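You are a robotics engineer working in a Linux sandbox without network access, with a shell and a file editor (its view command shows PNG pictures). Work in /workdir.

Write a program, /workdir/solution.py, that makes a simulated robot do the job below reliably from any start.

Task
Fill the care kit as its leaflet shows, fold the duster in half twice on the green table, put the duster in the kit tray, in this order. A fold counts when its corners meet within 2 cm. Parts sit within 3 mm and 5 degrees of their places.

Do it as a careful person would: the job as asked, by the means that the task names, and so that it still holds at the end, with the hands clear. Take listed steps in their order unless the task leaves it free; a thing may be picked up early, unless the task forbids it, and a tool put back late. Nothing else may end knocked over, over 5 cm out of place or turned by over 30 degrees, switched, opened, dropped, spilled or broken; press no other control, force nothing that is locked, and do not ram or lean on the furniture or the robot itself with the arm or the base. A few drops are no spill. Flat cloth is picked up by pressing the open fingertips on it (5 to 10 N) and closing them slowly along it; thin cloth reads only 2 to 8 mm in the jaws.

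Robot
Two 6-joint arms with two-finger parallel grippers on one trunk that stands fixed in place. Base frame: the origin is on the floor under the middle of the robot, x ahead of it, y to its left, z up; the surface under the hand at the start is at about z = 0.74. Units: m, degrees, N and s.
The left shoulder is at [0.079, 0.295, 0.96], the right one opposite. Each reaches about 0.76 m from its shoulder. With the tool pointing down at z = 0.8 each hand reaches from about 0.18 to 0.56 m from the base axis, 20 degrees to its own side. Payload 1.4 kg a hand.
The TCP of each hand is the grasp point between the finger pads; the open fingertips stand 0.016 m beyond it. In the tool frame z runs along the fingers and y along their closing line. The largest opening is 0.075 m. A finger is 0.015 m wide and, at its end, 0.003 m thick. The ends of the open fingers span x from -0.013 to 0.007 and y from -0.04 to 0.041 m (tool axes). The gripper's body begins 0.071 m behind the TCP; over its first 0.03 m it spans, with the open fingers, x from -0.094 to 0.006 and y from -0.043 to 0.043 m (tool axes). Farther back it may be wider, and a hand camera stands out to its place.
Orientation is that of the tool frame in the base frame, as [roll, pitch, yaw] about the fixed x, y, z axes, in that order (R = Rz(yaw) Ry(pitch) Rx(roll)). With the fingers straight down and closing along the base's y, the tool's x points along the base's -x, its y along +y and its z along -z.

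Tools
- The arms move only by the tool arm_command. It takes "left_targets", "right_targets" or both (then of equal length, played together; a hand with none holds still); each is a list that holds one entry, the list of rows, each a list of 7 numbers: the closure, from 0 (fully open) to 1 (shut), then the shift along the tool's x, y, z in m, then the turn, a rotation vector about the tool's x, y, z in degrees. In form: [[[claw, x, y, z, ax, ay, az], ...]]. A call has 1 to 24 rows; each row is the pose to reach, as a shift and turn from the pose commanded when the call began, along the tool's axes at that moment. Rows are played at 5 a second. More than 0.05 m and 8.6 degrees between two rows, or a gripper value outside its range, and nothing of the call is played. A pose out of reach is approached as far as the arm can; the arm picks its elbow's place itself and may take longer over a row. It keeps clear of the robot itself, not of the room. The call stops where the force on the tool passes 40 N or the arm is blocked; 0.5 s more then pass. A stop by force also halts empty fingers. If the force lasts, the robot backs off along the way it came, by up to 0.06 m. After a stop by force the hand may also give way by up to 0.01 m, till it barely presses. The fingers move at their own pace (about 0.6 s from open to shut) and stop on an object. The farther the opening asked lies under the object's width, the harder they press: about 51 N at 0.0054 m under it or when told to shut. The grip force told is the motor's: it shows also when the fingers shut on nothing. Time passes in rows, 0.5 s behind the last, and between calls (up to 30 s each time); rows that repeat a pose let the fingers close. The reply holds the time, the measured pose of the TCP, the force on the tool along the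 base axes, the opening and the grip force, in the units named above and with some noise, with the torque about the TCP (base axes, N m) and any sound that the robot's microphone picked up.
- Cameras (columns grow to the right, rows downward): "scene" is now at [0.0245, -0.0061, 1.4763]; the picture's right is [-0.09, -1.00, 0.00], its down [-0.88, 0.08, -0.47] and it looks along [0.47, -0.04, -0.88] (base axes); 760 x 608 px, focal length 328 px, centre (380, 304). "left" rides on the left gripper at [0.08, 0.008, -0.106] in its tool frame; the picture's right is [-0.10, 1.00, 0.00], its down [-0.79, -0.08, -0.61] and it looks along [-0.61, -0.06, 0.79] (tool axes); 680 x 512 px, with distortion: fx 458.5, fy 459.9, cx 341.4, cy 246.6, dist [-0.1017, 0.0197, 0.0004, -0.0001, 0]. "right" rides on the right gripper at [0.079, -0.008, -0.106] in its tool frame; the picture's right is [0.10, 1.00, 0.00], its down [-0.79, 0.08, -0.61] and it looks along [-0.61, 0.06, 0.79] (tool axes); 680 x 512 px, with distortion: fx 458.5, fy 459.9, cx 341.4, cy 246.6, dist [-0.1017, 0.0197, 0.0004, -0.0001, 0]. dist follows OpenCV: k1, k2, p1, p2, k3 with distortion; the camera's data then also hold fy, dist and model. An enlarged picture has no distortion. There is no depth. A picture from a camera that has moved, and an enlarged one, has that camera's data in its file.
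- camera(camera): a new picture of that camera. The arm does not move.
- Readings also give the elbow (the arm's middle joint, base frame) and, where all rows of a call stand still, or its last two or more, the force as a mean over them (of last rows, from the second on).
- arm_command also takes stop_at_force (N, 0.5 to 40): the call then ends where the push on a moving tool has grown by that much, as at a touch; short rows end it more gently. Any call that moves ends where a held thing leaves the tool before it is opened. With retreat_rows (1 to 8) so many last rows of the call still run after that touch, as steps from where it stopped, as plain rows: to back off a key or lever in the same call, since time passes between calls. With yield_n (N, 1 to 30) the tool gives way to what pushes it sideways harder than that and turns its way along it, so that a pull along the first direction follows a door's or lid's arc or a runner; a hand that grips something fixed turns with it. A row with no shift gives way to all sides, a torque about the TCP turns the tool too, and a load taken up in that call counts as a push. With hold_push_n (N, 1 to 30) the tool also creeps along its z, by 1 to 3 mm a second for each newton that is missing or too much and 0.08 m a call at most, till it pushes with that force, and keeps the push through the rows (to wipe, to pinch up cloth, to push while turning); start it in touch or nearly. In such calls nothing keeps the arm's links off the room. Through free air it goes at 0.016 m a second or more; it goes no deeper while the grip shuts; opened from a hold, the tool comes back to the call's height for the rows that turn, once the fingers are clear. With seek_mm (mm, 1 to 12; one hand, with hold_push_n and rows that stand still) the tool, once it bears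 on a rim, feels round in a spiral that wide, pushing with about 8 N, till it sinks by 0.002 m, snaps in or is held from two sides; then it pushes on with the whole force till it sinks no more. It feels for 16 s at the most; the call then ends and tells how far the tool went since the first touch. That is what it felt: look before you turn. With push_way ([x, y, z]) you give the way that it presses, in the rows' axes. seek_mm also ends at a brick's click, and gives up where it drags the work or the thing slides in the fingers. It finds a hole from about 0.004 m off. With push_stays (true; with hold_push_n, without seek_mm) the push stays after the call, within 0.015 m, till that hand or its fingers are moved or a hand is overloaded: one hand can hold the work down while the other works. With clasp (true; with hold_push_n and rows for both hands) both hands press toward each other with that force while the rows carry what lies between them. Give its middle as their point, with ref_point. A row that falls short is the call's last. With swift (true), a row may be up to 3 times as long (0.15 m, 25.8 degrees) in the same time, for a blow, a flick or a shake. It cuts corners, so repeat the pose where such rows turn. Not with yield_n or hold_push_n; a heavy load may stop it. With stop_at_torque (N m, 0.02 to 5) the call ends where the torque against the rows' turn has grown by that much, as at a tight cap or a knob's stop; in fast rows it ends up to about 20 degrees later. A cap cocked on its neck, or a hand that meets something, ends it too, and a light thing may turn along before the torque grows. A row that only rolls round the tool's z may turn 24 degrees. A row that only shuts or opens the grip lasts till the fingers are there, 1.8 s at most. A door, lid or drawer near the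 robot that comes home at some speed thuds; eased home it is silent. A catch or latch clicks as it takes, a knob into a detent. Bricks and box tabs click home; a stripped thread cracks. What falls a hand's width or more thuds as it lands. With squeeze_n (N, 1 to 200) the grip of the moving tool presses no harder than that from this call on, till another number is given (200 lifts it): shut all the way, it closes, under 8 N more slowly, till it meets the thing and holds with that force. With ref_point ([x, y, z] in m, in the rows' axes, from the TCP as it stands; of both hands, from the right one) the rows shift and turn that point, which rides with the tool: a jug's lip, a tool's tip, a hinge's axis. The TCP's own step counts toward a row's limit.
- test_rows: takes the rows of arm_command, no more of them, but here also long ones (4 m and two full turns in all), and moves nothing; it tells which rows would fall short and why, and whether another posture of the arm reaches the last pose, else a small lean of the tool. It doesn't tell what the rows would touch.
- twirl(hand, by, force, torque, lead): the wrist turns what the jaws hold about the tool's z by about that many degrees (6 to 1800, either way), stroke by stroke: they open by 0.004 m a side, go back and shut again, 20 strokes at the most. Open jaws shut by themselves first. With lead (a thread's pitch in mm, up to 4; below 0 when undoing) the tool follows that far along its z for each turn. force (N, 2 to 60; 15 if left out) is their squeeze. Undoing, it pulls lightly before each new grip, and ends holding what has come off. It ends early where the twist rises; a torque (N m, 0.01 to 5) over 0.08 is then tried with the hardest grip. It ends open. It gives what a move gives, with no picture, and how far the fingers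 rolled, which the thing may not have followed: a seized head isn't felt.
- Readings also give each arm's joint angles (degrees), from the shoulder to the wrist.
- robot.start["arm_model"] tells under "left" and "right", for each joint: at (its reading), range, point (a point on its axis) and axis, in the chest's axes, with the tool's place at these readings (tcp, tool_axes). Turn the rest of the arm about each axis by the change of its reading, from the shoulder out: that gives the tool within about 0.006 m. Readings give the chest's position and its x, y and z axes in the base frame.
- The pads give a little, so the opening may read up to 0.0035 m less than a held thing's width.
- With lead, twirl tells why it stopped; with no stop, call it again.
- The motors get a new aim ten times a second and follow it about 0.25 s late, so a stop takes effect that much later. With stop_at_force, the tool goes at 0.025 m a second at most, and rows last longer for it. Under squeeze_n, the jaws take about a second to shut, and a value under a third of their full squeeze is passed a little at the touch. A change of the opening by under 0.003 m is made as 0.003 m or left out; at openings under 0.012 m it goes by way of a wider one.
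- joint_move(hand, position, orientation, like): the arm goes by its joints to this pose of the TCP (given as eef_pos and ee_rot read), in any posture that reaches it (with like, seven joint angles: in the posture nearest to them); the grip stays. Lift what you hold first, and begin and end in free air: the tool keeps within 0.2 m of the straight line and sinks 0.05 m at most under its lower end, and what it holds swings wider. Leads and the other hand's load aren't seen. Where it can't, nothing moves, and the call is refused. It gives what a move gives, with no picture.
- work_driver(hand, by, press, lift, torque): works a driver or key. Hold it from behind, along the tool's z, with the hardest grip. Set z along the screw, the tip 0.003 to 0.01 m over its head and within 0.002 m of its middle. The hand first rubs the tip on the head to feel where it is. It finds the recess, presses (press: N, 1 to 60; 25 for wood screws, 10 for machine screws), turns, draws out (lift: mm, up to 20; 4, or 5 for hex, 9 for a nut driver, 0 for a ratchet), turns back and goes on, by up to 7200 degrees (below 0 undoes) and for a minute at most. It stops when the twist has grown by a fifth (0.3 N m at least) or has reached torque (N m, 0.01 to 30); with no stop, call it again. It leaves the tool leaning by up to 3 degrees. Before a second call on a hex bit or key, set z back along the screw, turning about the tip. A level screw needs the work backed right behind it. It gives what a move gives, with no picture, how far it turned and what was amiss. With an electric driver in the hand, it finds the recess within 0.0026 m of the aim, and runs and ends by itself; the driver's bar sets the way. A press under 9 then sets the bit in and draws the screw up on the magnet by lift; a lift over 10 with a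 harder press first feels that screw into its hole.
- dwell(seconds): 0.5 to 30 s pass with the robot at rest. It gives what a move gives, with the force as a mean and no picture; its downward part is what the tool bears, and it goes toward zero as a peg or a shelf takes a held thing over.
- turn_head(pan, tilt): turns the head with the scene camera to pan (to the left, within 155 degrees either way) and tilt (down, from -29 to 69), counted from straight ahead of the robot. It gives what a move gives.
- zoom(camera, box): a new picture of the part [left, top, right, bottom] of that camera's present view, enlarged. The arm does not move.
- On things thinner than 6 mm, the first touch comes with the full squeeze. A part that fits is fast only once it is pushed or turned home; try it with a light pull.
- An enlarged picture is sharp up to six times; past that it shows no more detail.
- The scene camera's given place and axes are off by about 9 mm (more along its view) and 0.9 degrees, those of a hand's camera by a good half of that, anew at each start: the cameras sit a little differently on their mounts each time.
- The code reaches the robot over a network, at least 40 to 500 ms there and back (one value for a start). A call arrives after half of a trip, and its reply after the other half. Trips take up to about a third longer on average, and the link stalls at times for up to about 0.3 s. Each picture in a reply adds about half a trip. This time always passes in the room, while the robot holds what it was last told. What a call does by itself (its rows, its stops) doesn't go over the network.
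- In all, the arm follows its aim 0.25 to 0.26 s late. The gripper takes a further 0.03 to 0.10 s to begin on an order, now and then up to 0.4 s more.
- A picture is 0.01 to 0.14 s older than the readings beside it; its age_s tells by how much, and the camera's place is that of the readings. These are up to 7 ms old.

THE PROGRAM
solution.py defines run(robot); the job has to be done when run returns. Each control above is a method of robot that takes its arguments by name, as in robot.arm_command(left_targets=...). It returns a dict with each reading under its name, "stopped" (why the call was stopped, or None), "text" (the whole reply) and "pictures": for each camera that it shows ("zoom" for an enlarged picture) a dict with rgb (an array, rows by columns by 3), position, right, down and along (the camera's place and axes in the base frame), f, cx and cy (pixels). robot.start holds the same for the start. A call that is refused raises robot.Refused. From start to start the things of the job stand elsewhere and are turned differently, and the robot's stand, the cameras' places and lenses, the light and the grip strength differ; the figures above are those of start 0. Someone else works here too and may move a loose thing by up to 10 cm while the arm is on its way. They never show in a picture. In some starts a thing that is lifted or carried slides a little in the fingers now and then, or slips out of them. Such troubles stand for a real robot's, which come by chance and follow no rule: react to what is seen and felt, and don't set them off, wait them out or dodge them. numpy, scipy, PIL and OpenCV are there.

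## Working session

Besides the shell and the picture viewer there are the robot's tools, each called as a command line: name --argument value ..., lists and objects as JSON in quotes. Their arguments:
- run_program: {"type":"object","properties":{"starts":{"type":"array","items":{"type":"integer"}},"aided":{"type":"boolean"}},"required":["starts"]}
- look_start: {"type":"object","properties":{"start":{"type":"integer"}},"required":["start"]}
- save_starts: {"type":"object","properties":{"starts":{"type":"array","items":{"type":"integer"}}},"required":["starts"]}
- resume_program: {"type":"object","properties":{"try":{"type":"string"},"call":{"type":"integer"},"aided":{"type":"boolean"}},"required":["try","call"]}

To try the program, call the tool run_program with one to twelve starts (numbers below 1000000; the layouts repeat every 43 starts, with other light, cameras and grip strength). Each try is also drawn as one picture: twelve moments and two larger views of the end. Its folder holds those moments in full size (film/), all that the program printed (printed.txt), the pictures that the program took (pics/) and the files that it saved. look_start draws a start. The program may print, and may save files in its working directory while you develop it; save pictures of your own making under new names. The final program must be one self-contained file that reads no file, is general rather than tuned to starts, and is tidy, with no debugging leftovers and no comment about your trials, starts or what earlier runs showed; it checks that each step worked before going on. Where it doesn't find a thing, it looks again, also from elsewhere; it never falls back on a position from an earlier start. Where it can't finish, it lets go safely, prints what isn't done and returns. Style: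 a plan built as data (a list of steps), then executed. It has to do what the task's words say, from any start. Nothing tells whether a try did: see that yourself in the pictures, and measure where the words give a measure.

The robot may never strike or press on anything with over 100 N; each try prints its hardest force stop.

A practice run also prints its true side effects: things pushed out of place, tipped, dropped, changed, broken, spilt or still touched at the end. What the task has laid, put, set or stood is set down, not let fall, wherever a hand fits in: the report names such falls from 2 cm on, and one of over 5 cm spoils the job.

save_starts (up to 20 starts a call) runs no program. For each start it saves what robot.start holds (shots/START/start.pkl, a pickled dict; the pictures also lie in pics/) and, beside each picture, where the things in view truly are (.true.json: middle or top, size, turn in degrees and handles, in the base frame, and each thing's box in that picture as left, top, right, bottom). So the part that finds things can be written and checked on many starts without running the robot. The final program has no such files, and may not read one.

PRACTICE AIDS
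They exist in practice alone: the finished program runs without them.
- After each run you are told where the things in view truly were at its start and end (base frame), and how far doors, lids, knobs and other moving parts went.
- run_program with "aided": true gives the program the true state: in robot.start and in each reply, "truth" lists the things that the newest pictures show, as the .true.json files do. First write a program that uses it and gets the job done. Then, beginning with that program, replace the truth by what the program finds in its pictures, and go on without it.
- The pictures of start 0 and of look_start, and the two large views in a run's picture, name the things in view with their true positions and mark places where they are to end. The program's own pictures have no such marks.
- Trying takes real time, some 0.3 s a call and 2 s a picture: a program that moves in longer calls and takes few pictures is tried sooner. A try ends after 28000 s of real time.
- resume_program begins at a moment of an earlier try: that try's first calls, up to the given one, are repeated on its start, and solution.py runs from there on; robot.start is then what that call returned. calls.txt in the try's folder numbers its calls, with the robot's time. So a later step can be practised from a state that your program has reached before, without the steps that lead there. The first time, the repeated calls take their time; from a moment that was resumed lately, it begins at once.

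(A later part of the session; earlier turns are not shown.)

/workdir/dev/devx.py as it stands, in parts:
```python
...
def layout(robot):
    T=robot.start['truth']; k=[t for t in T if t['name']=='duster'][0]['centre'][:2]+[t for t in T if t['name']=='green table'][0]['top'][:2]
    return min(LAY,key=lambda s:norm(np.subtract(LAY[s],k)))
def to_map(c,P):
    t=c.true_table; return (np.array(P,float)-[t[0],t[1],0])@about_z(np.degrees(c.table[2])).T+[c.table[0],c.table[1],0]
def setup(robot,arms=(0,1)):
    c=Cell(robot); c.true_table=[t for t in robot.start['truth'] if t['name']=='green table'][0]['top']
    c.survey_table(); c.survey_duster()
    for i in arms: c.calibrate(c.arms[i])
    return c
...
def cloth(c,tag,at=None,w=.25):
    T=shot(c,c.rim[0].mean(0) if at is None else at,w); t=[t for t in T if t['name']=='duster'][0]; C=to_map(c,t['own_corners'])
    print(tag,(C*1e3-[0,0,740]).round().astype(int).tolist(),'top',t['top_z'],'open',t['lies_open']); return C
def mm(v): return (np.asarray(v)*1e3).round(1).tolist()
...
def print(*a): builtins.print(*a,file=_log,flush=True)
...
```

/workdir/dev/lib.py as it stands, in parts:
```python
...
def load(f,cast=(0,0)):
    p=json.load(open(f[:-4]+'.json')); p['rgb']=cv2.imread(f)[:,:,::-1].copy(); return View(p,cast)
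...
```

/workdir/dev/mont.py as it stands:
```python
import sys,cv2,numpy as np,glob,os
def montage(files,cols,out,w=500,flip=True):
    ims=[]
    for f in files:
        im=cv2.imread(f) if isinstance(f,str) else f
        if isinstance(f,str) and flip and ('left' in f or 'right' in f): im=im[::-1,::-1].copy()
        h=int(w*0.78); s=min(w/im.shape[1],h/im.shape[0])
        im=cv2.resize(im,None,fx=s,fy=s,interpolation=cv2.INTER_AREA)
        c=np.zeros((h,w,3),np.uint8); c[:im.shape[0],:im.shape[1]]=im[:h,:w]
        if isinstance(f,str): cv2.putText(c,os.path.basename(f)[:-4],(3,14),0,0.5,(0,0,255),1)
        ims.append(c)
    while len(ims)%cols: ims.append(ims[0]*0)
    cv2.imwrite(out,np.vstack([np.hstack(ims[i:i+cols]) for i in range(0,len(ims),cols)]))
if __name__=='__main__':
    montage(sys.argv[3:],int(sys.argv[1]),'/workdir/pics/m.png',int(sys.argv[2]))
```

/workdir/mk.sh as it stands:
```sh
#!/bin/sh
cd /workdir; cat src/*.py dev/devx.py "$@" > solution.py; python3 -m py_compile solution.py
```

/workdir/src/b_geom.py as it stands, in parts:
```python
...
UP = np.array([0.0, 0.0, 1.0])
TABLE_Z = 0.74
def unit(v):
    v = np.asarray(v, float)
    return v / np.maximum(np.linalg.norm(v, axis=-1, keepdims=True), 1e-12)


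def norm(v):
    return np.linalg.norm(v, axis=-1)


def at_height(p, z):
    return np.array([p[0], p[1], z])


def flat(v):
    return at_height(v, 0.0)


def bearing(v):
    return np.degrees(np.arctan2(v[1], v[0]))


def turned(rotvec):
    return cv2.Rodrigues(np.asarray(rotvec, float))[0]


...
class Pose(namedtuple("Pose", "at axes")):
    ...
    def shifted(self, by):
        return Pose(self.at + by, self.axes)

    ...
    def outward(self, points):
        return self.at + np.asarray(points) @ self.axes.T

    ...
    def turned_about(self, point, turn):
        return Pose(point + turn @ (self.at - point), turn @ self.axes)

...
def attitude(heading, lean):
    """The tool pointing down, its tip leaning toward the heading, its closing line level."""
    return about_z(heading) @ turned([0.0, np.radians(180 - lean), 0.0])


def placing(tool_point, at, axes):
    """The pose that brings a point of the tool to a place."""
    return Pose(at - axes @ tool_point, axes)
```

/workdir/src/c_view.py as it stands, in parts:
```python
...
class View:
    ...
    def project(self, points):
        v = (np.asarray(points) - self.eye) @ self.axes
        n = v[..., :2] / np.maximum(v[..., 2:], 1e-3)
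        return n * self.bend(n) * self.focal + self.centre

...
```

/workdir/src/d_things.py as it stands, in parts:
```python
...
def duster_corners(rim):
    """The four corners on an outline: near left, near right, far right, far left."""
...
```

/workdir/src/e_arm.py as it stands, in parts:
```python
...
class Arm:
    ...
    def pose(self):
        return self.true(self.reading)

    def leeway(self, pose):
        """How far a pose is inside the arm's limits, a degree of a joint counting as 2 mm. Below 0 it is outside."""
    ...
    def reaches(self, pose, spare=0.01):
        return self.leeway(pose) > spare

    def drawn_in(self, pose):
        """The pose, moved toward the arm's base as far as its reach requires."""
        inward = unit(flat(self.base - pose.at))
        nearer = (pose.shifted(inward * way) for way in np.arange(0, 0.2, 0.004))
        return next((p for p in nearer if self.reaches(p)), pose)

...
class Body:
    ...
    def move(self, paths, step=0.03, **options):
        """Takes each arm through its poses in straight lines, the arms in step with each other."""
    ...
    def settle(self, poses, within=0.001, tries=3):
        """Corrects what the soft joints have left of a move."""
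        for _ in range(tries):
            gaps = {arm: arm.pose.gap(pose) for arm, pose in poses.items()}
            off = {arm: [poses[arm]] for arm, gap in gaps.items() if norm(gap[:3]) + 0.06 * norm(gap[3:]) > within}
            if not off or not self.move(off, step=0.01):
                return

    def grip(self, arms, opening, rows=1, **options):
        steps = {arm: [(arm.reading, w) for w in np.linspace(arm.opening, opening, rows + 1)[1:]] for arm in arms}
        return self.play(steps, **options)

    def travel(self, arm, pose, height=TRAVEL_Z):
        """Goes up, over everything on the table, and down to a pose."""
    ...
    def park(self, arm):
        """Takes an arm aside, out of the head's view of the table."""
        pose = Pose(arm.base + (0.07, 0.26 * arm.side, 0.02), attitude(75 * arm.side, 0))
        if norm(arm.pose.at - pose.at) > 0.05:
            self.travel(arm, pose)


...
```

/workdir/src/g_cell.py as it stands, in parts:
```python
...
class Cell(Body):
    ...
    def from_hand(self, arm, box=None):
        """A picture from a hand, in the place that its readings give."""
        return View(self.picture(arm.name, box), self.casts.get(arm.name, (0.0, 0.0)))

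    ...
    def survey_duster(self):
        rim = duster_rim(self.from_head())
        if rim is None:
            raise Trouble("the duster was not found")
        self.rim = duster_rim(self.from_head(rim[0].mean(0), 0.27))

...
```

View /workdir/pics/m.png

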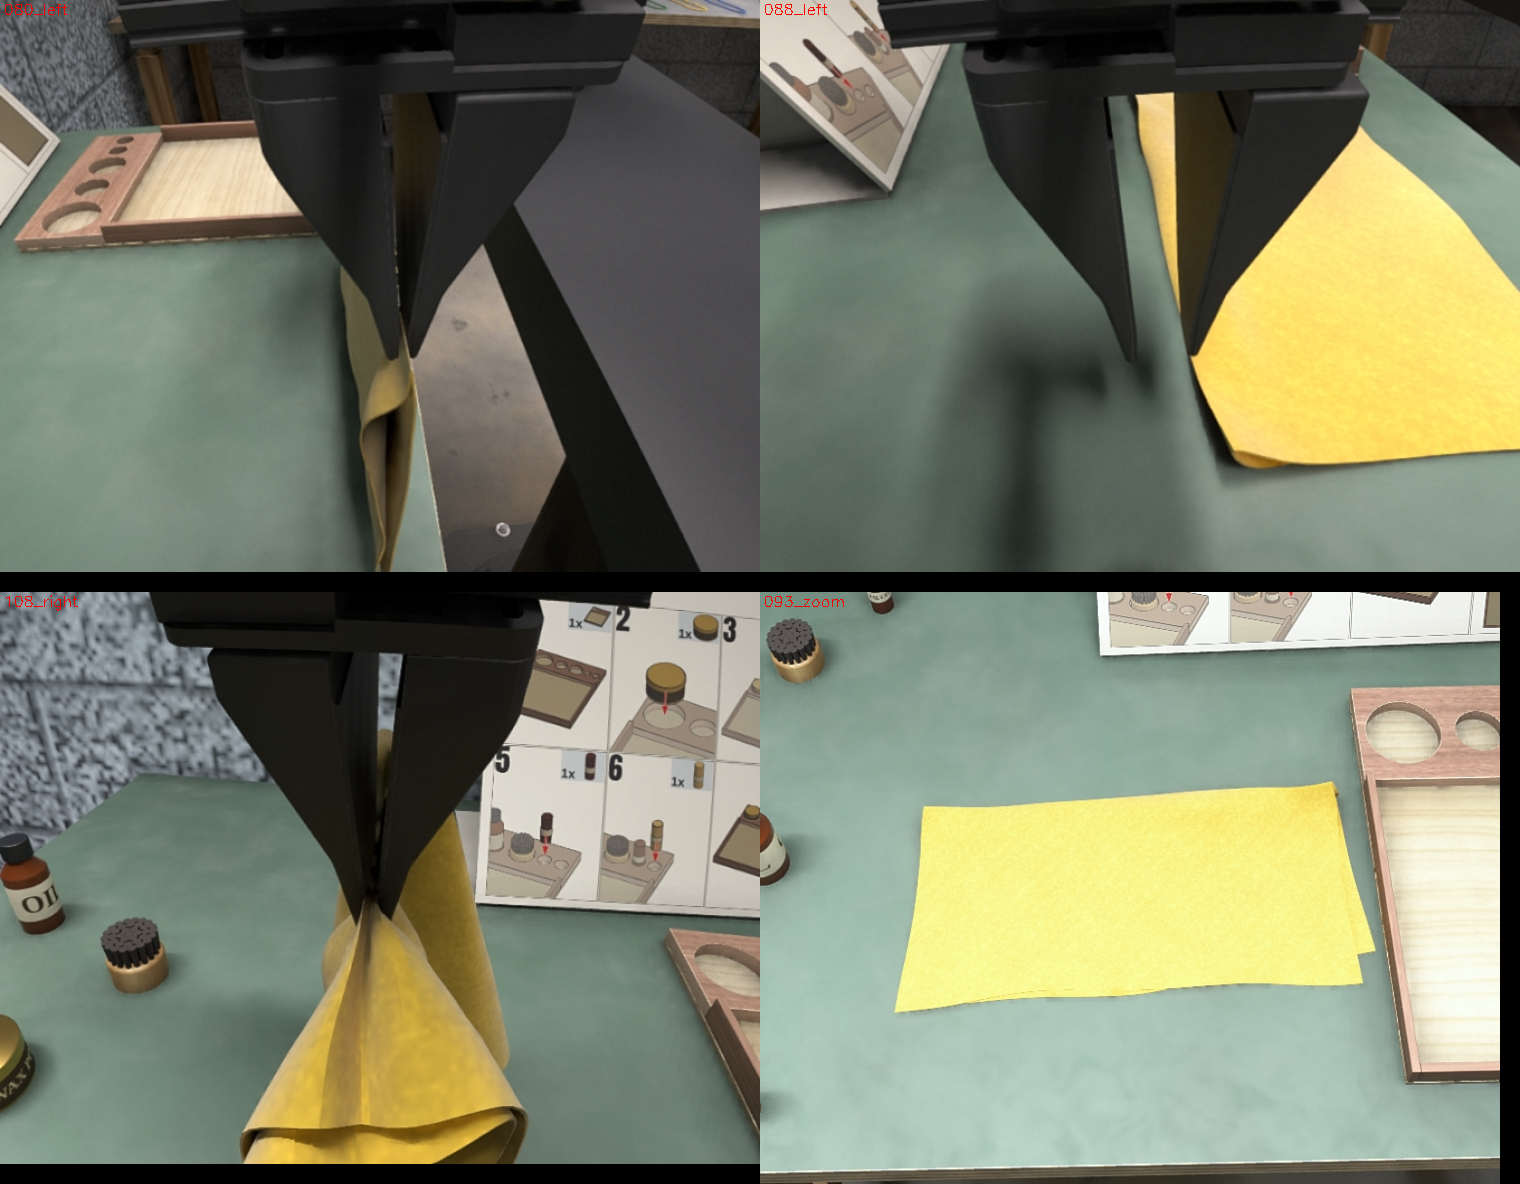

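```bash
cd /workdir
cat > dev/xc.py <<'E'
def crease(K,i,j,k,l):
    """K[i]->K[j], K[k]->K[l]"""
    m1,m2=(K[i]+K[j])/2,(K[k]+K[l])/2; u=unit(flat(m2-m1)); n=unit(flat(K[j]-K[i]+K[l]-K[k])); v=np.cross(n,UP); v*=np.sign(v@u)
    u=unit(u*norm(m2-m1)**2+v*norm(K[j]-K[i])**2); M=at_height((m1+m2)/2,TABLE_Z); return M,u
def ends(rim,M,u,band=.022):
    d=rim[0]-M; near=abs(d@np.cross(UP,u))<band; t=d@u
    return t[near&(t<0)].max(),t[near&(t>0)].min()
def spread(C): return mm(max(norm(p-q) for p in C for q in C))
def truth_cloth(c,at):
    m=c.head.project(at); T=c.robot.zoom(camera='scene',box=[int(v) for v in np.r_[m-(120,96),m+(120,96)]])['truth']; t=[t for t in T if t['name']=='duster'][0]
    return to_map(c,t['own_corners']),t
E
cat > dev/x5.py <<'E'
def experiment(robot):
    s=layout(robot); c=setup(robot); rng=np.random.default_rng(s); M0=c.rim[0].mean(0); out=[]
    for trial in range(12):
        C,t=truth_cloth(c,M0); size=[norm(C[3]-C[0]),norm(C[2]-C[1])]
        w=(.022,.028,.034,.04)[(trial+s)%4]; force=(5,10)[rng.integers(2)]; lean=(4,14,24)[rng.integers(3)]
        mid={c.left:(C[0]+C[3])/2,c.right:(C[1]+C[2])/2}; ey=unit(flat(mid[c.left]-mid[c.right])); ex=np.cross(ey,UP)
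        off={a:rng.choice([-.007,-.0035,0,.0035,.007]) for a in c.arms}; ins={a:rng.choice([.02,.03,.04]) for a in c.arms}
        tip=np.array([.005,0,.016])
        poses={a:placing(tip,at_height(mid[a]-a.side*ey*ins[a]+ex*off[a],TABLE_Z),attitude(bearing(-a.side*ey),lean)) for a in c.arms}
        c.grip(c.arms,w)
        if trial==0:
            for a,p in poses.items(): c.travel(a,p.shifted(UP*.03),height=.85)
        low={a:p.shifted(UP*.007) for a,p in poses.items()}
        c.move({a:[p.shifted(UP*.015),p] for a,p in low.items()},step=.01); c.settle(low,tries=2)
        way=np.mean([a.reading.axes.T@-UP for a in poses],0).tolist()
        c.grip(c.arms,w,5,hold_push_n=force,push_way=way); A={a:a.pose for a in c.arms}
        c.grip(c.arms,0,int(w/.0033),hold_push_n=force,push_way=way); W=[a.width for a in c.arms]
        c.move({a:[a.pose.shifted(UP*.012)] for a in c.arms},step=.005)
        D,t2=truth_cloth(c,M0)
        if trial<4:
            for a in c.arms: c.from_hand(a,(220,120,460,300))
        for k,(a,i,j) in enumerate(((c.left,0,3),(c.right,1,2))):
            h=a.pose.outward(tip); h0=A[a].outward(tip); roll=np.degrees(np.arcsin(A[a].axes[2,1]))
            r=dict(s=s,trial=trial,side=a.name[0],w=w,f=force,lean=lean,ins=ins[a],off=(h0-mid[a])@ex,size=size[k],top0=t['top_z'],near=(h-D[i])@ex,far=(D[j]-h)@ex,moved=(h-h0)@ex,z=h0[2]-.74,roll=roll*a.side,w1=W[k],w2=a.width,top=t2['top_z'])
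            out.append(r)
        pickle.dump(out,open('out.pkl','wb'))
        c.move({a:[a.pose.shifted(-UP*.008)] for a in c.arms},step=.005)
        c.grip(c.arms,.008,1); c.grip(c.arms,.008,5,hold_push_n=4,push_way=way); c.grip(c.arms,.06,8,hold_push_n=4,push_way=way)
        c.move({a:[a.pose.shifted(UP*.03)] for a in c.arms},step=.01)
E
./mk.sh dev/xc.py dev/x5.py
```

```text
(no output)
```

run_program --starts '[0,7,8,27,20,26]' --aided true

```text
start 0: the program ran to its end; ended at 351 s after 227 calls; force stops 0; side effects: none; picture: runs/016_start0/film.png
truly, at the start (base frame, m): polish tin middle [0.356, 0.335, 0.755], turned 120.0 degrees; oil bottle middle [0.445, 0.283, 0.779], turned 68.0 degrees; buffing brush middle [0.637, 0.288, 0.759], turned 42.0 degrees; filler stick middle [0.701, 0.227, 0.765], turned -64.0 degrees; filler stick middle [0.264, 0.264, 0.765], turned -78.0 degrees; duster middle [0.423, 0.032, 0.74], its own corners [[0.253, 0.196, 0.741], [0.262, -0.128, 0.741], [0.585, -0.125, 0.741], [0.576, 0.198, 0.741]], 100% lying open; green table top [0.535, -0.02, 0.74], turned -90.0 degrees; kit tray top [0.389, -0.286, 0.745], turned -90.0 degrees; kit tray middle [0.43, -0.286, 0.753], turned -90.0 degrees
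truly, at the end (base frame, m): polish tin middle [0.356, 0.335, 0.755], turned 120.0 degrees; oil bottle middle [0.445, 0.282, 0.779], turned 68.0 degrees; buffing brush middle [0.637, 0.288, 0.759], turned 42.0 degrees; filler stick middle [0.264, 0.264, 0.765], turned -78.0 degrees; duster middle [0.432, 0.025, 0.745], its own corners [[0.432, 0.23, 0.741], [0.247, -0.032, 0.741], [0.479, -0.168, 0.741], [0.581, 0.128, 0.741]], 76% lying open; green table top [0.535, -0.02, 0.74], turned -90.0 degrees; kit tray top [0.389, -0.286, 0.745], turned -90.0 degrees; kit tray middle [0.43, -0.286, 0.753], turned -90.0 degrees; care kit leaflet middle [0.737, -0.172, 0.873], turned -89.0 degrees

start 7: the program ran to its end; ended at 415 s after 228 calls; force stops 0; side effects: none; picture: runs/016_start7/film.png
truly, at the start (base frame, m): polish tin middle [0.378, 0.229, 0.755], turned -151.0 degrees; oil bottle middle [0.523, 0.293, 0.779], turned -14.0 degrees; buffing brush middle [0.482, 0.182, 0.759], turned 55.0 degrees; filler stick middle [0.337, 0.336, 0.765], turned -87.0 degrees; filler stick middle [0.419, 0.32, 0.765], turned 170.0 degrees; duster middle [0.445, -0.034, 0.74], its own corners [[0.276, 0.131, 0.741], [0.283, -0.193, 0.741], [0.606, -0.191, 0.741], [0.599, 0.131, 0.741]], 100% lying open; green table top [0.535, -0.07, 0.74], turned -90.0 degrees; kit tray top [0.389, -0.336, 0.745], turned -90.0 degrees; kit tray middle [0.43, -0.336, 0.753], turned -90.0 degrees
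truly, at the end (base frame, m): polish tin middle [0.378, 0.229, 0.755], turned -151.0 degrees; buffing brush middle [0.482, 0.182, 0.759], turned 55.0 degrees; duster middle [0.462, -0.036, 0.743], its own corners [[0.282, 0.084, 0.741], [0.377, -0.218, 0.741], [0.623, -0.154, 0.741], [0.543, 0.158, 0.741]], 87% lying open; green table top [0.535, -0.07, 0.74], turned -90.0 degrees; kit tray top [0.389, -0.336, 0.745], turned -90.0 degrees; kit tray middle [0.43, -0.336, 0.753], turned -90.0 degrees; care kit leaflet middle [0.727, -0.259, 0.873], turned -85.0 degrees

start 8: the program ran to its end; ended at 502 s after 227 calls; force stops 0; side effects: none; picture: runs/016_start8/film.png
truly, at the start (base frame, m): polish tin middle [0.301, 0.248, 0.755], turned 179.0 degrees; oil bottle middle [0.621, 0.328, 0.779], turned 78.0 degrees; buffing brush middle [0.386, 0.275, 0.759], turned 40.0 degrees; filler stick middle [0.478, 0.333, 0.765], turned -32.0 degrees; filler stick middle [0.456, 0.285, 0.765], turned -167.0 degrees; duster middle [0.434, 0.024, 0.74], its own corners [[0.269, 0.193, 0.741], [0.268, -0.131, 0.741], [0.591, -0.137, 0.741], [0.592, 0.186, 0.741]], 100% lying open; green table top [0.535, -0.02, 0.74], turned -90.0 degrees; kit tray top [0.389, -0.286, 0.745], turned -90.0 degrees; kit tray middle [0.43, -0.286, 0.753], turned -90.0 degrees
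truly, at the end (base frame, m): polish tin middle [0.301, 0.248, 0.755], turned 179.0 degrees; buffing brush middle [0.386, 0.275, 0.759], turned 40.0 degrees; filler stick middle [0.478, 0.333, 0.765], turned -32.0 degrees; filler stick middle [0.456, 0.285, 0.765], turned -167.0 degrees; duster middle [0.394, 0.02, 0.742], its own corners [[0.274, 0.203, 0.741], [0.243, -0.117, 0.741], [0.493, -0.157, 0.741], [0.554, 0.157, 0.741]], 87% lying open; green table top [0.535, -0.02, 0.74], turned -90.0 degrees; kit tray top [0.389, -0.286, 0.745], turned -90.0 degrees; kit tray middle [0.43, -0.286, 0.753], turned -90.0 degrees; care kit leaflet middle [0.736, -0.244, 0.873], turned -90.0 degrees

start 27: the program ran to its end; ended at 409 s after 226 calls; force stops 0; side effects: none; picture: runs/016_start27/film.png
truly, at the start (base frame, m): polish tin middle [0.417, 0.148, 0.755], turned -64.0 degrees; oil bottle middle [0.382, 0.221, 0.779], turned 175.0 degrees; buffing brush middle [0.72, 0.247, 0.759], turned 121.0 degrees; filler stick middle [0.648, 0.2, 0.765], turned -154.0 degrees; filler stick middle [0.585, 0.283, 0.765], turned 63.0 degrees; duster middle [0.459, -0.087, 0.74], its own corners [[0.286, 0.073, 0.741], [0.301, -0.25, 0.741], [0.624, -0.241, 0.741], [0.608, 0.082, 0.741]], 100% lying open; green table top [0.585, -0.12, 0.74], turned -90.0 degrees; kit tray top [0.439, -0.386, 0.745], turned -90.0 degrees; kit tray middle [0.48, -0.386, 0.753], turned -90.0 degrees
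truly, at the end (base frame, m): polish tin middle [0.417, 0.148, 0.755], turned -64.0 degrees; buffing brush middle [0.72, 0.247, 0.759], turned 121.0 degrees; filler stick middle [0.648, 0.2, 0.765], turned -154.0 degrees; duster middle [0.448, -0.095, 0.742], its own corners [[0.335, 0.094, 0.741], [0.275, -0.223, 0.741], [0.555, -0.268, 0.741], [0.616, 0.039, 0.741]], 92% lying open; green table top [0.585, -0.12, 0.74], turned -90.0 degrees; kit tray top [0.439, -0.386, 0.745], turned -90.0 degrees; kit tray middle [0.48, -0.386, 0.753], turned -90.0 degrees; care kit leaflet middle [0.767, -0.287, 0.873], turned -91.0 degrees

start 20: the program ran to its end; ended at 457 s after 225 calls; force stops 0; side effects: none; picture: runs/016_start20/film.png
truly, at the start (base frame, m): polish tin middle [0.699, 0.158, 0.755], turned 107.0 degrees; oil bottle middle [0.356, 0.321, 0.779], turned -22.0 degrees; buffing brush middle [0.277, 0.382, 0.759], turned -9.0 degrees; filler stick middle [0.501, 0.25, 0.765], turned -168.0 degrees; filler stick middle [0.353, 0.246, 0.765], turned -26.0 degrees; duster middle [0.42, 0.011, 0.74], its own corners [[0.242, 0.168, 0.741], [0.265, -0.155, 0.741], [0.587, -0.139, 0.741], [0.565, 0.183, 0.741]], 100% lying open; green table top [0.535, -0.02, 0.74], turned -90.0 degrees; kit tray top [0.389, -0.286, 0.745], turned -90.0 degrees; kit tray middle [0.43, -0.286, 0.753], turned -90.0 degrees
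truly, at the end (base frame, m): polish tin middle [0.699, 0.158, 0.755], turned 107.0 degrees; oil bottle middle [0.356, 0.321, 0.779], turned -22.0 degrees; buffing brush middle [0.277, 0.382, 0.759], turned -9.0 degrees; filler stick middle [0.501, 0.25, 0.765], turned -168.0 degrees; filler stick middle [0.353, 0.246, 0.765], turned -26.0 degrees; duster middle [0.408, 0.028, 0.742], its own corners [[0.325, 0.235, 0.741], [0.221, -0.071, 0.741], [0.488, -0.168, 0.741], [0.595, 0.131, 0.741]], 93% lying open; green table top [0.535, -0.02, 0.74], turned -90.0 degrees; kit tray top [0.389, -0.286, 0.745], turned -90.0 degrees; kit tray middle [0.43, -0.286, 0.753], turned -90.0 degrees; care kit leaflet middle [0.731, -0.186, 0.873], turned -94.0 degrees

start 26: the program ran to its end; ended at 474 s after 226 calls; force stops 0; side effects: none; picture: runs/016_start26/film.png
truly, at the start (base frame, m): polish tin middle [0.307, 0.231, 0.755], turned -177.0 degrees; oil bottle middle [0.482, 0.204, 0.779], turned -85.0 degrees; buffing brush middle [0.605, 0.262, 0.759], turned 98.0 degrees; filler stick middle [0.368, 0.268, 0.765], turned -46.0 degrees; filler stick middle [0.535, 0.211, 0.765], turned -162.0 degrees; duster middle [0.427, -0.013, 0.74], its own corners [[0.267, 0.161, 0.741], [0.256, -0.162, 0.741], [0.579, -0.18, 0.741], [0.59, 0.143, 0.741]], 100% lying open; green table top [0.535, -0.07, 0.74], turned -90.0 degrees; kit tray top [0.389, -0.336, 0.745], turned -90.0 degrees; kit tray middle [0.43, -0.336, 0.753], turned -90.0 degrees
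truly, at the end (base frame, m): polish tin middle [0.307, 0.231, 0.755], turned -177.0 degrees; oil bottle middle [0.482, 0.204, 0.779], turned -85.0 degrees; buffing brush middle [0.605, 0.262, 0.759], turned 98.0 degrees; filler stick middle [0.368, 0.268, 0.765], turned -46.0 degrees; filler stick middle [0.535, 0.211, 0.765], turned -162.0 degrees; duster middle [0.401, -0.003, 0.742], its own corners [[0.404, 0.217, 0.741], [0.202, -0.034, 0.735], [0.37, -0.205, 0.741], [0.613, 0.007, 0.741]], 88% lying open; green table top [0.535, -0.07, 0.74], turned -90.0 degrees; kit tray top [0.389, -0.336, 0.745], turned -90.0 degrees; kit tray middle [0.43, -0.336, 0.753], turned -90.0 degrees; care kit leaflet middle [0.733, -0.242, 0.873], turned -85.0 degrees
```

```bash
cd /workdir && cat > dev/t21.py <<'E'
import pickle,glob,numpy as np
R=[r for f in sorted(glob.glob('runs/016_*/out.pkl')) for r in pickle.load(open(f,'rb'))]
print(len(R), sum(r['size']>.317 for r in R))
for r in sorted(R,key=lambda r:(r['w'],r['off'])):
    if r['size']>.316: print(r['s'],r['trial'],r['side'],'w%d f%d l%d i%d'%(r['w']*1e3,r['f'],r['lean'],r['ins']*1e3),'off %.0f z %.1f roll %.1f | gath %.0f asym %.0f mv %.0f w %.1f %.1f top %.0f'%(r['off']*1e3,r['z']*1e3,r['roll'],(r['size']-r['near']-r['far'])*1e3,(r['near']-r['far'])*1e3,r['moved']*1e3,r['w1']*1e3,r['w2']*1e3,r['top']*1e3-740))
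E
python3 dev/t21.py; python3 dev/mont.py 4 380 $(for s in 0 7 8 27 20 26; do python3 - <<E
import glob,json
F=[f for f in sorted(glob.glob('runs/016_start$s/pics/*zoom.png')) if json.load(open(f[:-4]+'.json'))['position'][2]<1.1][2:]
print(' '.join(F[:2]))
E
done)
```

```text
144 21
7 1 l w22 f10 l4 i20 off -6 z -2.7 roll 0.2 | gath 8 asym -15 mv -0 w 0.0 0.0 top 17
0 0 r w22 f10 l14 i20 off -5 z -2.0 roll -0.1 | gath 8 asym -11 mv 0 w 0.0 0.0 top 2
8 0 l w22 f10 l4 i20 off -4 z -1.1 roll 0.0 | gath 6 asym -8 mv 1 w 0.0 0.0 top 2
20 0 l w22 f10 l4 i40 off -2 z -1.5 roll 0.1 | gath 11 asym -4 mv -0 w 0.0 0.0 top 2
20 0 r w22 f10 l4 i20 off 1 z -2.2 roll -0.1 | gath 4 asym 3 mv -0 w 0.0 0.0 top 2
0 0 l w22 f10 l14 i20 off 1 z 0.0 roll -0.1 | gath 6 asym -0 mv -0 w 0.0 0.0 top 2
26 2 l w22 f10 l14 i40 off 3 z -2.1 roll -0.1 | gath 7 asym 5 mv 2 w 14.0 0.0 top 16
27 1 r w22 f10 l4 i40 off 8 z -1.8 roll 0.3 | gath -1 asym 10 mv -1 w 0.0 0.0 top 17
8 0 r w22 f10 l4 i20 off 8 z -2.3 roll 0.1 | gath 5 asym 8 mv -0 w 0.0 0.0 top 2
7 2 l w28 f10 l4 i20 off -1 z -2.7 roll 0.3 | gath 9 asym -9 mv -1 w 0.0 0.0 top 25
8 1 l w28 f10 l24 i20 off 4 z -0.7 roll -0.3 | gath 46 asym -16 mv 4 w 13.5 1.5 top 23
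0 1 r w28 f5 l4 i40 off 6 z -1.3 roll -0.1 | gath 40 asym 40 mv 2 w 7.7 1.8 top 39
26 3 l w28 f5 l4 i40 off 7 z -1.1 roll 0.1 | gath 50 asym -7 mv 2 w 6.0 1.6 top 37
26 0 r w34 f10 l14 i20 off -3 z -1.6 roll 0.0 | gath 39 asym -4 mv 1 w 1.8 1.8 top 22
26 0 l w34 f10 l14 i30 off 1 z -2.2 roll 0.2 | gath 41 asym 5 mv 2 w 1.6 1.6 top 22
0 2 l w34 f10 l14 i30 off 6 z -0.2 roll -0.2 | gath 54 asym 43 mv 1 w 1.8 1.8 top 23
20 2 r w34 f5 l4 i40 off 8 z -1.4 roll -0.1 | gath 45 asym 13 mv 1 w 1.7 1.7 top 19
27 0 l w40 f5 l24 i40 off -4 z -0.9 roll 0.1 | gath 59 asym 8 mv 1 w 1.7 1.7 top 21
27 0 r w40 f5 l24 i20 off -3 z -0.4 roll 0.1 | gath 37 asym 0 mv -0 w 1.7 1.7 top 21
7 0 l w40 f10 l14 i30 off 3 z -2.0 roll 0.3 | gath 40 asym 1 mv 1 w 1.7 1.7 top 27
26 1 l w40 f5 l24 i30 off 4 z -1.1 roll -0.2 | gath 35 asym 4 mv 2 w 1.8 1.8 top 30
7 0 r w40 f10 l14 i40 off 6 z -2.2 roll -0.2 | gath 70 asym 12 mv 0 w 1.7 1.7 top 27
```

View /workdir/pics/m.png

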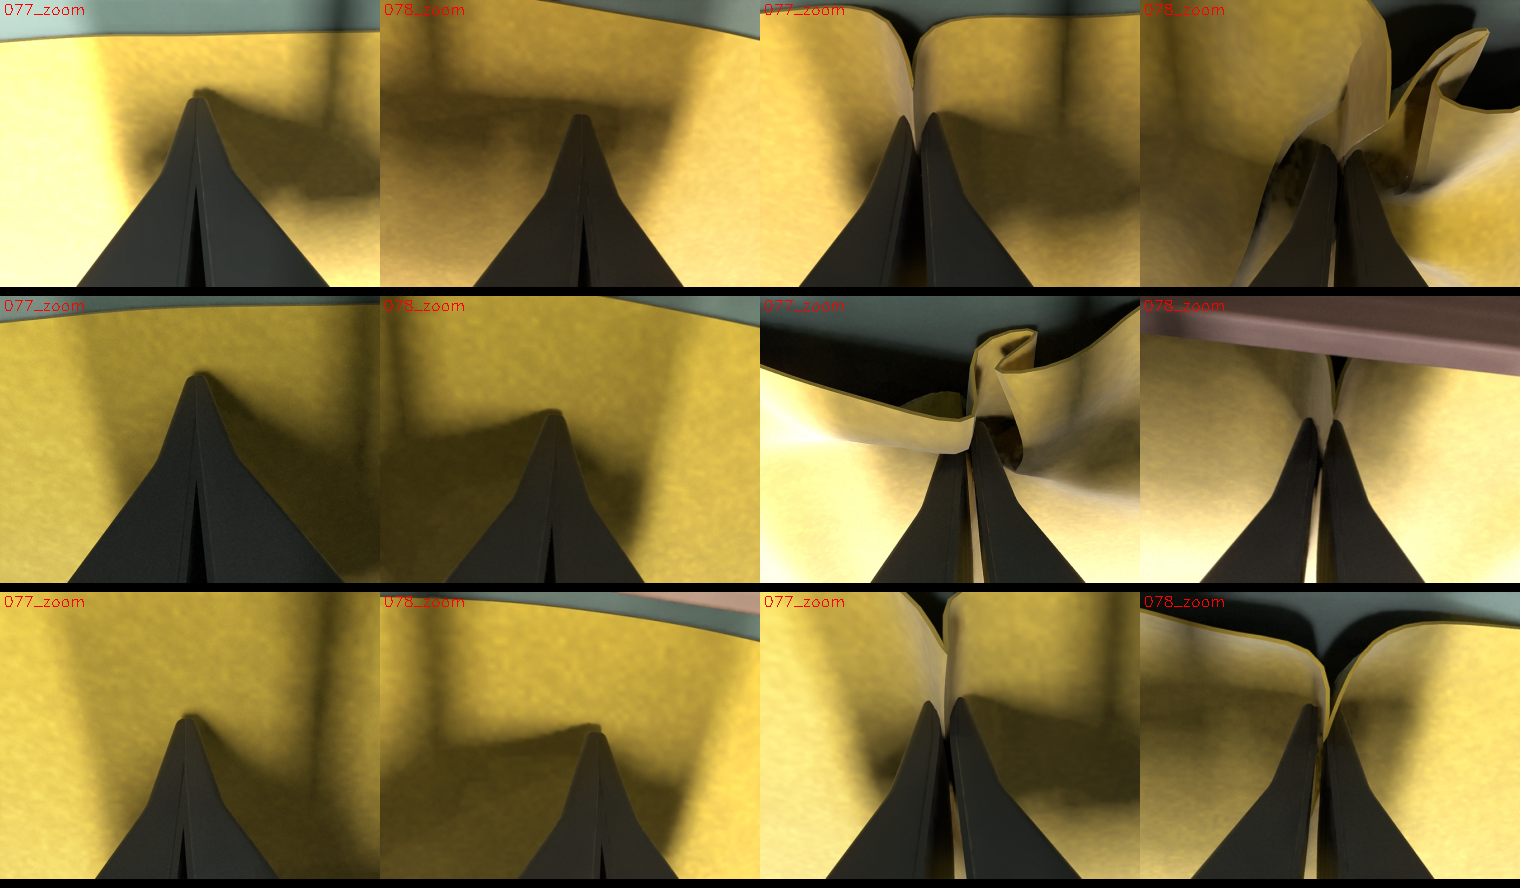

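```bash
cd /workdir
cat >> dev/xc.py <<'E'
TIP=np.array([.005,0,.016])
def pinch(c,poses,w=.037,force=6,shut=0):
    c.grip(list(poses),w)
    for arm,p in poses.items(): c.travel(arm,p.shifted(UP*.03),height=.85)
    low={a:p.shifted(UP*.008) for a,p in poses.items()}
    c.move({a:[p] for a,p in low.items()},step=.01); c.settle(low)
    way=np.mean([a.reading.axes.T@-UP for a in poses],0).tolist()
    c.grip(list(poses),w,6,hold_push_n=force,push_way=way); A=[mm(a.pose.outward(TIP)-p.outward(TIP)) for a,p in poses.items()]
    c.grip(list(poses),shut,int((w-shut)/.0033),hold_push_n=force,push_way=way); W=[a.width for a in poses]
    c.grip(list(poses),shut,2); B=[mm(a.pose.outward(TIP)-p.outward(TIP)) for a,p in poses.items()]
    print(' pressed',A,'shut',B,'w',W,[a.width for a in poses])
def tilted(p,way,deg): return p.turned_about(p.outward(TIP),turned(np.cross(UP,way)*np.radians(deg)))
def lay(c,poses,end,way,tag,tilt=0,drag=.02,high=.175,w=.014,at=None,run=.17):
    top=flat(end)-way*(run+drag)+UP*high
    P={a:[a.drawn_in(p.shifted(v)) if len(poses)==1 else p.shifted(v) for v in(UP*.03,flat(top)*.4+UP*high*.8,top)]+[tilted(p,way,tilt).shifted(v) for v in(end-way*drag+UP*drag*.3,end)] for a,p in poses.items()}
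    print(' leeway',[mm(min(a.leeway(p) for p in Q)) for a,Q in P.items()])
    c.move({a:Q[:3] for a,Q in P.items()},step=.02); print(' up',[a.width for a in poses],c.stopped); cloth(c,tag+' up',at)
    c.move({a:Q[3:] for a,Q in P.items()},step=.012); cloth(c,tag+' laid',at)
    c.grip(list(poses),w,3)
    c.move({a:[a.drawn_in(a.pose.shifted(-a.pose.axes[:,2]*d+way*e)) for d,e in((.012,.004),(.045,.008))] for a in poses},step=.008)
    for a in reversed(list(poses)): c.park(a)
def first_fold(c,w=.037,lean=12,inset=.03,force=6,tilt=0,z=.008,sign=1,shut=0):
    C=cloth(c,'start'); mid={c.left:(C[0]+C[3])/2,c.right:(C[1]+C[2])/2}; ey=unit(flat(mid[c.left]-mid[c.right])); ex=np.cross(ey,UP); M=at_height(C.mean(0),TABLE_Z)
    poses={a:placing(TIP,at_height(mid[a]-a.side*ey*inset,TABLE_Z),attitude(bearing(-a.side*ey),lean)) for a in c.arms}
    x=c.table[0]-.308+.04
    end=np.array([x+.155 if sign>0 else x+.01,max(0,c.table[1]+.035),TABLE_Z+z])-M
    pinch(c,poses,w,force,shut); lay(c,poses,end,ex*sign,'f1',tilt)
    C=cloth(c,'fold1'); print('GAPS',mm(C[0]-C[3])[:2],mm(C[1]-C[2])[:2]); return C
def least_lean(a,at,hd,least=6): return next(p for p in(placing(TIP,at,attitude(hd,l)) for l in range(least,50,2)) if a.reaches(p))
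E
cat > dev/x6.py <<'E'
def experiment(robot):
    s=layout(robot); c=setup(robot)
    t1,z1,sg,d,t2,dr,f2,shut={0:(0,.016,1,.05,0,.02,6,0),7:(25,.008,1,.07,30,.06,6,0),8:(35,.008,-1,.05,30,.06,9,0),27:(25,.014,-1,.03,30,.06,6,0),20:(0,.008,1,.05,30,.02,9,.002),26:(40,.008,-1,.09,0,.06,6,.002)}[s]
    C=first_fold(c,tilt=t1,z=z1,sign=sg,shut=shut/2)
    ey=unit(flat(C[0]+C[3]-C[1]-C[2])); ex=np.cross(ey,UP); at=at_height(C.mean(0),TABLE_Z)+ex*sg*d; a=c.right
    P={a:least_lean(a,at,bearing(ex),10)}; pinch(c,P,.037,f2,shut); D=cloth(c,'pinched'); print(' gath',mm([(C[0]-C[1]-D[0]+D[1])@ey,(C[3]-C[2]-D[3]+D[2])@ey]))
    end=ey*(max(-.11,c.table[1]-.148+.06)-at[1])+UP*.012
    lay(c,P,end,-ey,'f2',t2,dr,w=.018)
    C=cloth(c,'fold2'); print('SPREAD',spread(C),mm(C-C.mean(0)))
    c.survey_duster(); K=duster_corners(c.rim); M=at_height(K.mean(0),TABLE_Z); print('square',mm(K[:,:2]))
    ey=unit(flat(K[0]+K[3]-K[1]-K[2])); ex=np.cross(ey,UP)
    goal=to_map(c,[c.true_table[0]-.146,c.true_table[1]-.266,.74])
    at=at_height(C.mean(0),TABLE_Z)+ex*sg*.07-ey*.121
    P={a:least_lean(a,at,bearing(ex),10)}; pinch(c,P,.037,f2,shut)
    lay(c,P,flat(goal-at)-ey*.06+UP*.02,-ey,'carry',15,0.0,high=.15,w=.03,at=goal,run=.12)
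    C=cloth(c,'tray',goal,.2); print('SPREAD',spread(C),mm(C-C.mean(0)))
E
./mk.sh dev/xc.py dev/x6.py; cat > lg.sh <<'E'
#!/bin/sh
# lg.sh run [pattern-to-drop]
for d in /workdir/runs/$1_start*; do echo "== ${d##*start}"; grep -v "^start\|^real${2:+\\|$2}" $d/log.txt | cut -c1-220; grep -h "out of reach\|stopped in" $d/replies.txt | cut -c1-150 | head -3; done
E
chmod +x lg.sh
```

```text
(no output)
```

run_program --starts '[0,7,8,27,20,26]' --aided true

```text
start 0: the program ran to its end; ended at 189 s after 108 calls; force stops 0; side effects: none; picture: runs/017_start0/film.png
truly, at the start (base frame, m): polish tin middle [0.356, 0.335, 0.755], turned 120.0 degrees; oil bottle middle [0.445, 0.283, 0.779], turned 68.0 degrees; buffing brush middle [0.637, 0.288, 0.759], turned 42.0 degrees; filler stick middle [0.701, 0.227, 0.765], turned -64.0 degrees; filler stick middle [0.264, 0.264, 0.765], turned -78.0 degrees; duster middle [0.423, 0.032, 0.74], its own corners [[0.253, 0.196, 0.741], [0.262, -0.128, 0.741], [0.585, -0.125, 0.741], [0.576, 0.198, 0.741]], 100% lying open; green table top [0.535, -0.02, 0.74], turned -90.0 degrees; kit tray top [0.389, -0.286, 0.745], turned -90.0 degrees; kit tray middle [0.43, -0.286, 0.753], turned -90.0 degrees
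truly, at the end (base frame, m): polish tin middle [0.356, 0.335, 0.755], turned 120.0 degrees; oil bottle middle [0.445, 0.283, 0.779], turned 68.0 degrees; buffing brush middle [0.637, 0.288, 0.759], turned 42.0 degrees; filler stick middle [0.701, 0.227, 0.765], turned -64.0 degrees; filler stick middle [0.264, 0.264, 0.765], turned -78.0 degrees; duster middle [0.321, -0.058, 0.752], its own corners [[0.219, -0.014, 0.741], [0.238, -0.081, 0.741], [0.212, -0.036, 0.744], [0.225, -0.028, 0.741]], 23% lying open; green table top [0.535, -0.02, 0.74], turned -90.0 degrees; kit tray top [0.389, -0.286, 0.745], turned -90.0 degrees

start 7: the program ran to its end; ended at 217 s after 110 calls; force stops 0; side effects: none; picture: runs/017_start7/film.png
truly, at the start (base frame, m): polish tin middle [0.378, 0.229, 0.755], turned -151.0 degrees; oil bottle middle [0.523, 0.293, 0.779], turned -14.0 degrees; buffing brush middle [0.482, 0.182, 0.759], turned 55.0 degrees; filler stick middle [0.337, 0.336, 0.765], turned -87.0 degrees; filler stick middle [0.419, 0.32, 0.765], turned 170.0 degrees; duster middle [0.445, -0.034, 0.74], its own corners [[0.276, 0.131, 0.741], [0.283, -0.193, 0.741], [0.606, -0.191, 0.741], [0.599, 0.131, 0.741]], 100% lying open; green table top [0.535, -0.07, 0.74], turned -90.0 degrees; kit tray top [0.389, -0.336, 0.745], turned -90.0 degrees; kit tray middle [0.43, -0.336, 0.753], turned -90.0 degrees
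truly, at the end (base frame, m): polish tin middle [0.378, 0.229, 0.755], turned -151.0 degrees; oil bottle middle [0.523, 0.293, 0.779], turned -14.0 degrees; buffing brush middle [0.482, 0.182, 0.759], turned 55.0 degrees; filler stick middle [0.337, 0.336, 0.765], turned -87.0 degrees; filler stick middle [0.419, 0.32, 0.765], turned 170.0 degrees; duster middle [0.37, -0.324, 0.752], its own corners [[0.301, -0.267, 0.747], [0.312, -0.225, 0.767], [0.315, -0.225, 0.767], [0.315, -0.257, 0.748]], 28% lying open; green table top [0.535, -0.07, 0.74], turned -90.0 degrees; kit tray top [0.389, -0.336, 0.745], turned -90.0 degrees

start 8: the program ran to its end; ended at 205 s after 106 calls; force stops 0; side effects: none; picture: runs/017_start8/film.png
truly, at the start (base frame, m): polish tin middle [0.301, 0.248, 0.755], turned 179.0 degrees; oil bottle middle [0.621, 0.328, 0.779], turned 78.0 degrees; buffing brush middle [0.386, 0.275, 0.759], turned 40.0 degrees; filler stick middle [0.478, 0.333, 0.765], turned -32.0 degrees; filler stick middle [0.456, 0.285, 0.765], turned -167.0 degrees; duster middle [0.434, 0.024, 0.74], its own corners [[0.269, 0.193, 0.741], [0.268, -0.131, 0.741], [0.591, -0.137, 0.741], [0.592, 0.186, 0.741]], 100% lying open; green table top [0.535, -0.02, 0.74], turned -90.0 degrees; kit tray top [0.389, -0.286, 0.745], turned -90.0 degrees; kit tray middle [0.43, -0.286, 0.753], turned -90.0 degrees
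truly, at the end (base frame, m): polish tin middle [0.301, 0.248, 0.755], turned 179.0 degrees; oil bottle middle [0.621, 0.328, 0.779], turned 78.0 degrees; buffing brush middle [0.386, 0.275, 0.759], turned 40.0 degrees; filler stick middle [0.478, 0.333, 0.765], turned -32.0 degrees; filler stick middle [0.456, 0.285, 0.765], turned -167.0 degrees; duster middle [0.386, -0.261, 0.752], its own corners [[0.483, -0.185, 0.746], [0.458, -0.183, 0.746], [0.475, -0.202, 0.746], [0.416, -0.212, 0.748]], 28% lying open; green table top [0.535, -0.02, 0.74], turned -90.0 degrees; kit tray top [0.389, -0.286, 0.745], turned -90.0 degrees

start 27: the program ran to its end; ended at 212 s after 107 calls; force stops 0; side effects: none; picture: runs/017_start27/film.png
truly, at the start (base frame, m): polish tin middle [0.417, 0.148, 0.755], turned -64.0 degrees; oil bottle middle [0.382, 0.221, 0.779], turned 175.0 degrees; buffing brush middle [0.72, 0.247, 0.759], turned 121.0 degrees; filler stick middle [0.648, 0.2, 0.765], turned -154.0 degrees; filler stick middle [0.585, 0.283, 0.765], turned 63.0 degrees; duster middle [0.459, -0.087, 0.74], its own corners [[0.286, 0.073, 0.741], [0.301, -0.25, 0.741], [0.624, -0.241, 0.741], [0.608, 0.082, 0.741]], 100% lying open; green table top [0.585, -0.12, 0.74], turned -90.0 degrees; kit tray top [0.439, -0.386, 0.745], turned -90.0 degrees; kit tray middle [0.48, -0.386, 0.753], turned -90.0 degrees
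truly, at the end (base frame, m): polish tin middle [0.417, 0.148, 0.755], turned -64.0 degrees; oil bottle middle [0.382, 0.221, 0.779], turned 175.0 degrees; buffing brush middle [0.72, 0.247, 0.759], turned 121.0 degrees; filler stick middle [0.648, 0.2, 0.765], turned -154.0 degrees; filler stick middle [0.585, 0.283, 0.765], turned 63.0 degrees; duster middle [0.42, -0.342, 0.757], its own corners [[0.372, -0.182, 0.741], [0.418, -0.41, 0.746], [0.422, -0.313, 0.747], [0.398, -0.259, 0.78]], 34% lying open; green table top [0.585, -0.12, 0.74], turned -90.0 degrees; kit tray top [0.439, -0.386, 0.745], turned -90.0 degrees

start 20: the program ran to its end; ended at 234 s after 109 calls; force stops 1, the hardest at 46 N; side effects: none; picture: runs/017_start20/film.png
truly, at the start (base frame, m): polish tin middle [0.699, 0.158, 0.755], turned 107.0 degrees; oil bottle middle [0.356, 0.321, 0.779], turned -22.0 degrees; buffing brush middle [0.277, 0.382, 0.759], turned -9.0 degrees; filler stick middle [0.501, 0.25, 0.765], turned -168.0 degrees; filler stick middle [0.353, 0.246, 0.765], turned -26.0 degrees; duster middle [0.42, 0.011, 0.74], its own corners [[0.242, 0.168, 0.741], [0.265, -0.155, 0.741], [0.587, -0.139, 0.741], [0.565, 0.183, 0.741]], 100% lying open; green table top [0.535, -0.02, 0.74], turned -90.0 degrees; kit tray top [0.389, -0.286, 0.745], turned -90.0 degrees; kit tray middle [0.43, -0.286, 0.753], turned -90.0 degrees
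truly, at the end (base frame, m): polish tin middle [0.699, 0.158, 0.755], turned 107.0 degrees; oil bottle middle [0.356, 0.321, 0.779], turned -22.0 degrees; buffing brush middle [0.277, 0.382, 0.759], turned -9.0 degrees; filler stick middle [0.501, 0.25, 0.765], turned -168.0 degrees; filler stick middle [0.353, 0.246, 0.765], turned -26.0 degrees; duster middle [0.327, -0.034, 0.755], its own corners [[0.233, -0.015, 0.741], [0.241, -0.052, 0.741], [0.296, -0.145, 0.74], [0.323, 0.155, 0.753]], 29% lying open; green table top [0.535, -0.02, 0.74], turned -90.0 degrees; kit tray top [0.358, -0.286, 0.745], turned -106.0 degrees; kit tray middle [0.398, -0.298, 0.753], turned -106.0 degrees

start 26: the program ran to its end; ended at 232 s after 108 calls; force stops 0; side effects: none; picture: runs/017_start26/film.png
truly, at the start (base frame, m): polish tin middle [0.307, 0.231, 0.755], turned -177.0 degrees; oil bottle middle [0.482, 0.204, 0.779], turned -85.0 degrees; buffing brush middle [0.605, 0.262, 0.759], turned 98.0 degrees; filler stick middle [0.368, 0.268, 0.765], turned -46.0 degrees; filler stick middle [0.535, 0.211, 0.765], turned -162.0 degrees; duster middle [0.427, -0.013, 0.74], its own corners [[0.267, 0.161, 0.741], [0.256, -0.162, 0.741], [0.579, -0.18, 0.741], [0.59, 0.143, 0.741]], 100% lying open; green table top [0.535, -0.07, 0.74], turned -90.0 degrees; kit tray top [0.389, -0.336, 0.745], turned -90.0 degrees; kit tray middle [0.43, -0.336, 0.753], turned -90.0 degrees
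truly, at the end (base frame, m): polish tin middle [0.307, 0.231, 0.755], turned -177.0 degrees; oil bottle middle [0.482, 0.204, 0.779], turned -85.0 degrees; buffing brush middle [0.605, 0.262, 0.759], turned 98.0 degrees; filler stick middle [0.368, 0.268, 0.765], turned -46.0 degrees; filler stick middle [0.535, 0.211, 0.765], turned -162.0 degrees; duster middle [0.367, -0.257, 0.755], its own corners [[0.296, -0.078, 0.741], [0.423, -0.215, 0.767], [0.4, -0.327, 0.757], [0.407, -0.129, 0.741]], 43% lying open; green table top [0.535, -0.07, 0.74], turned -90.0 degrees; kit tray top [0.389, -0.336, 0.745], turned -90.0 degrees
```

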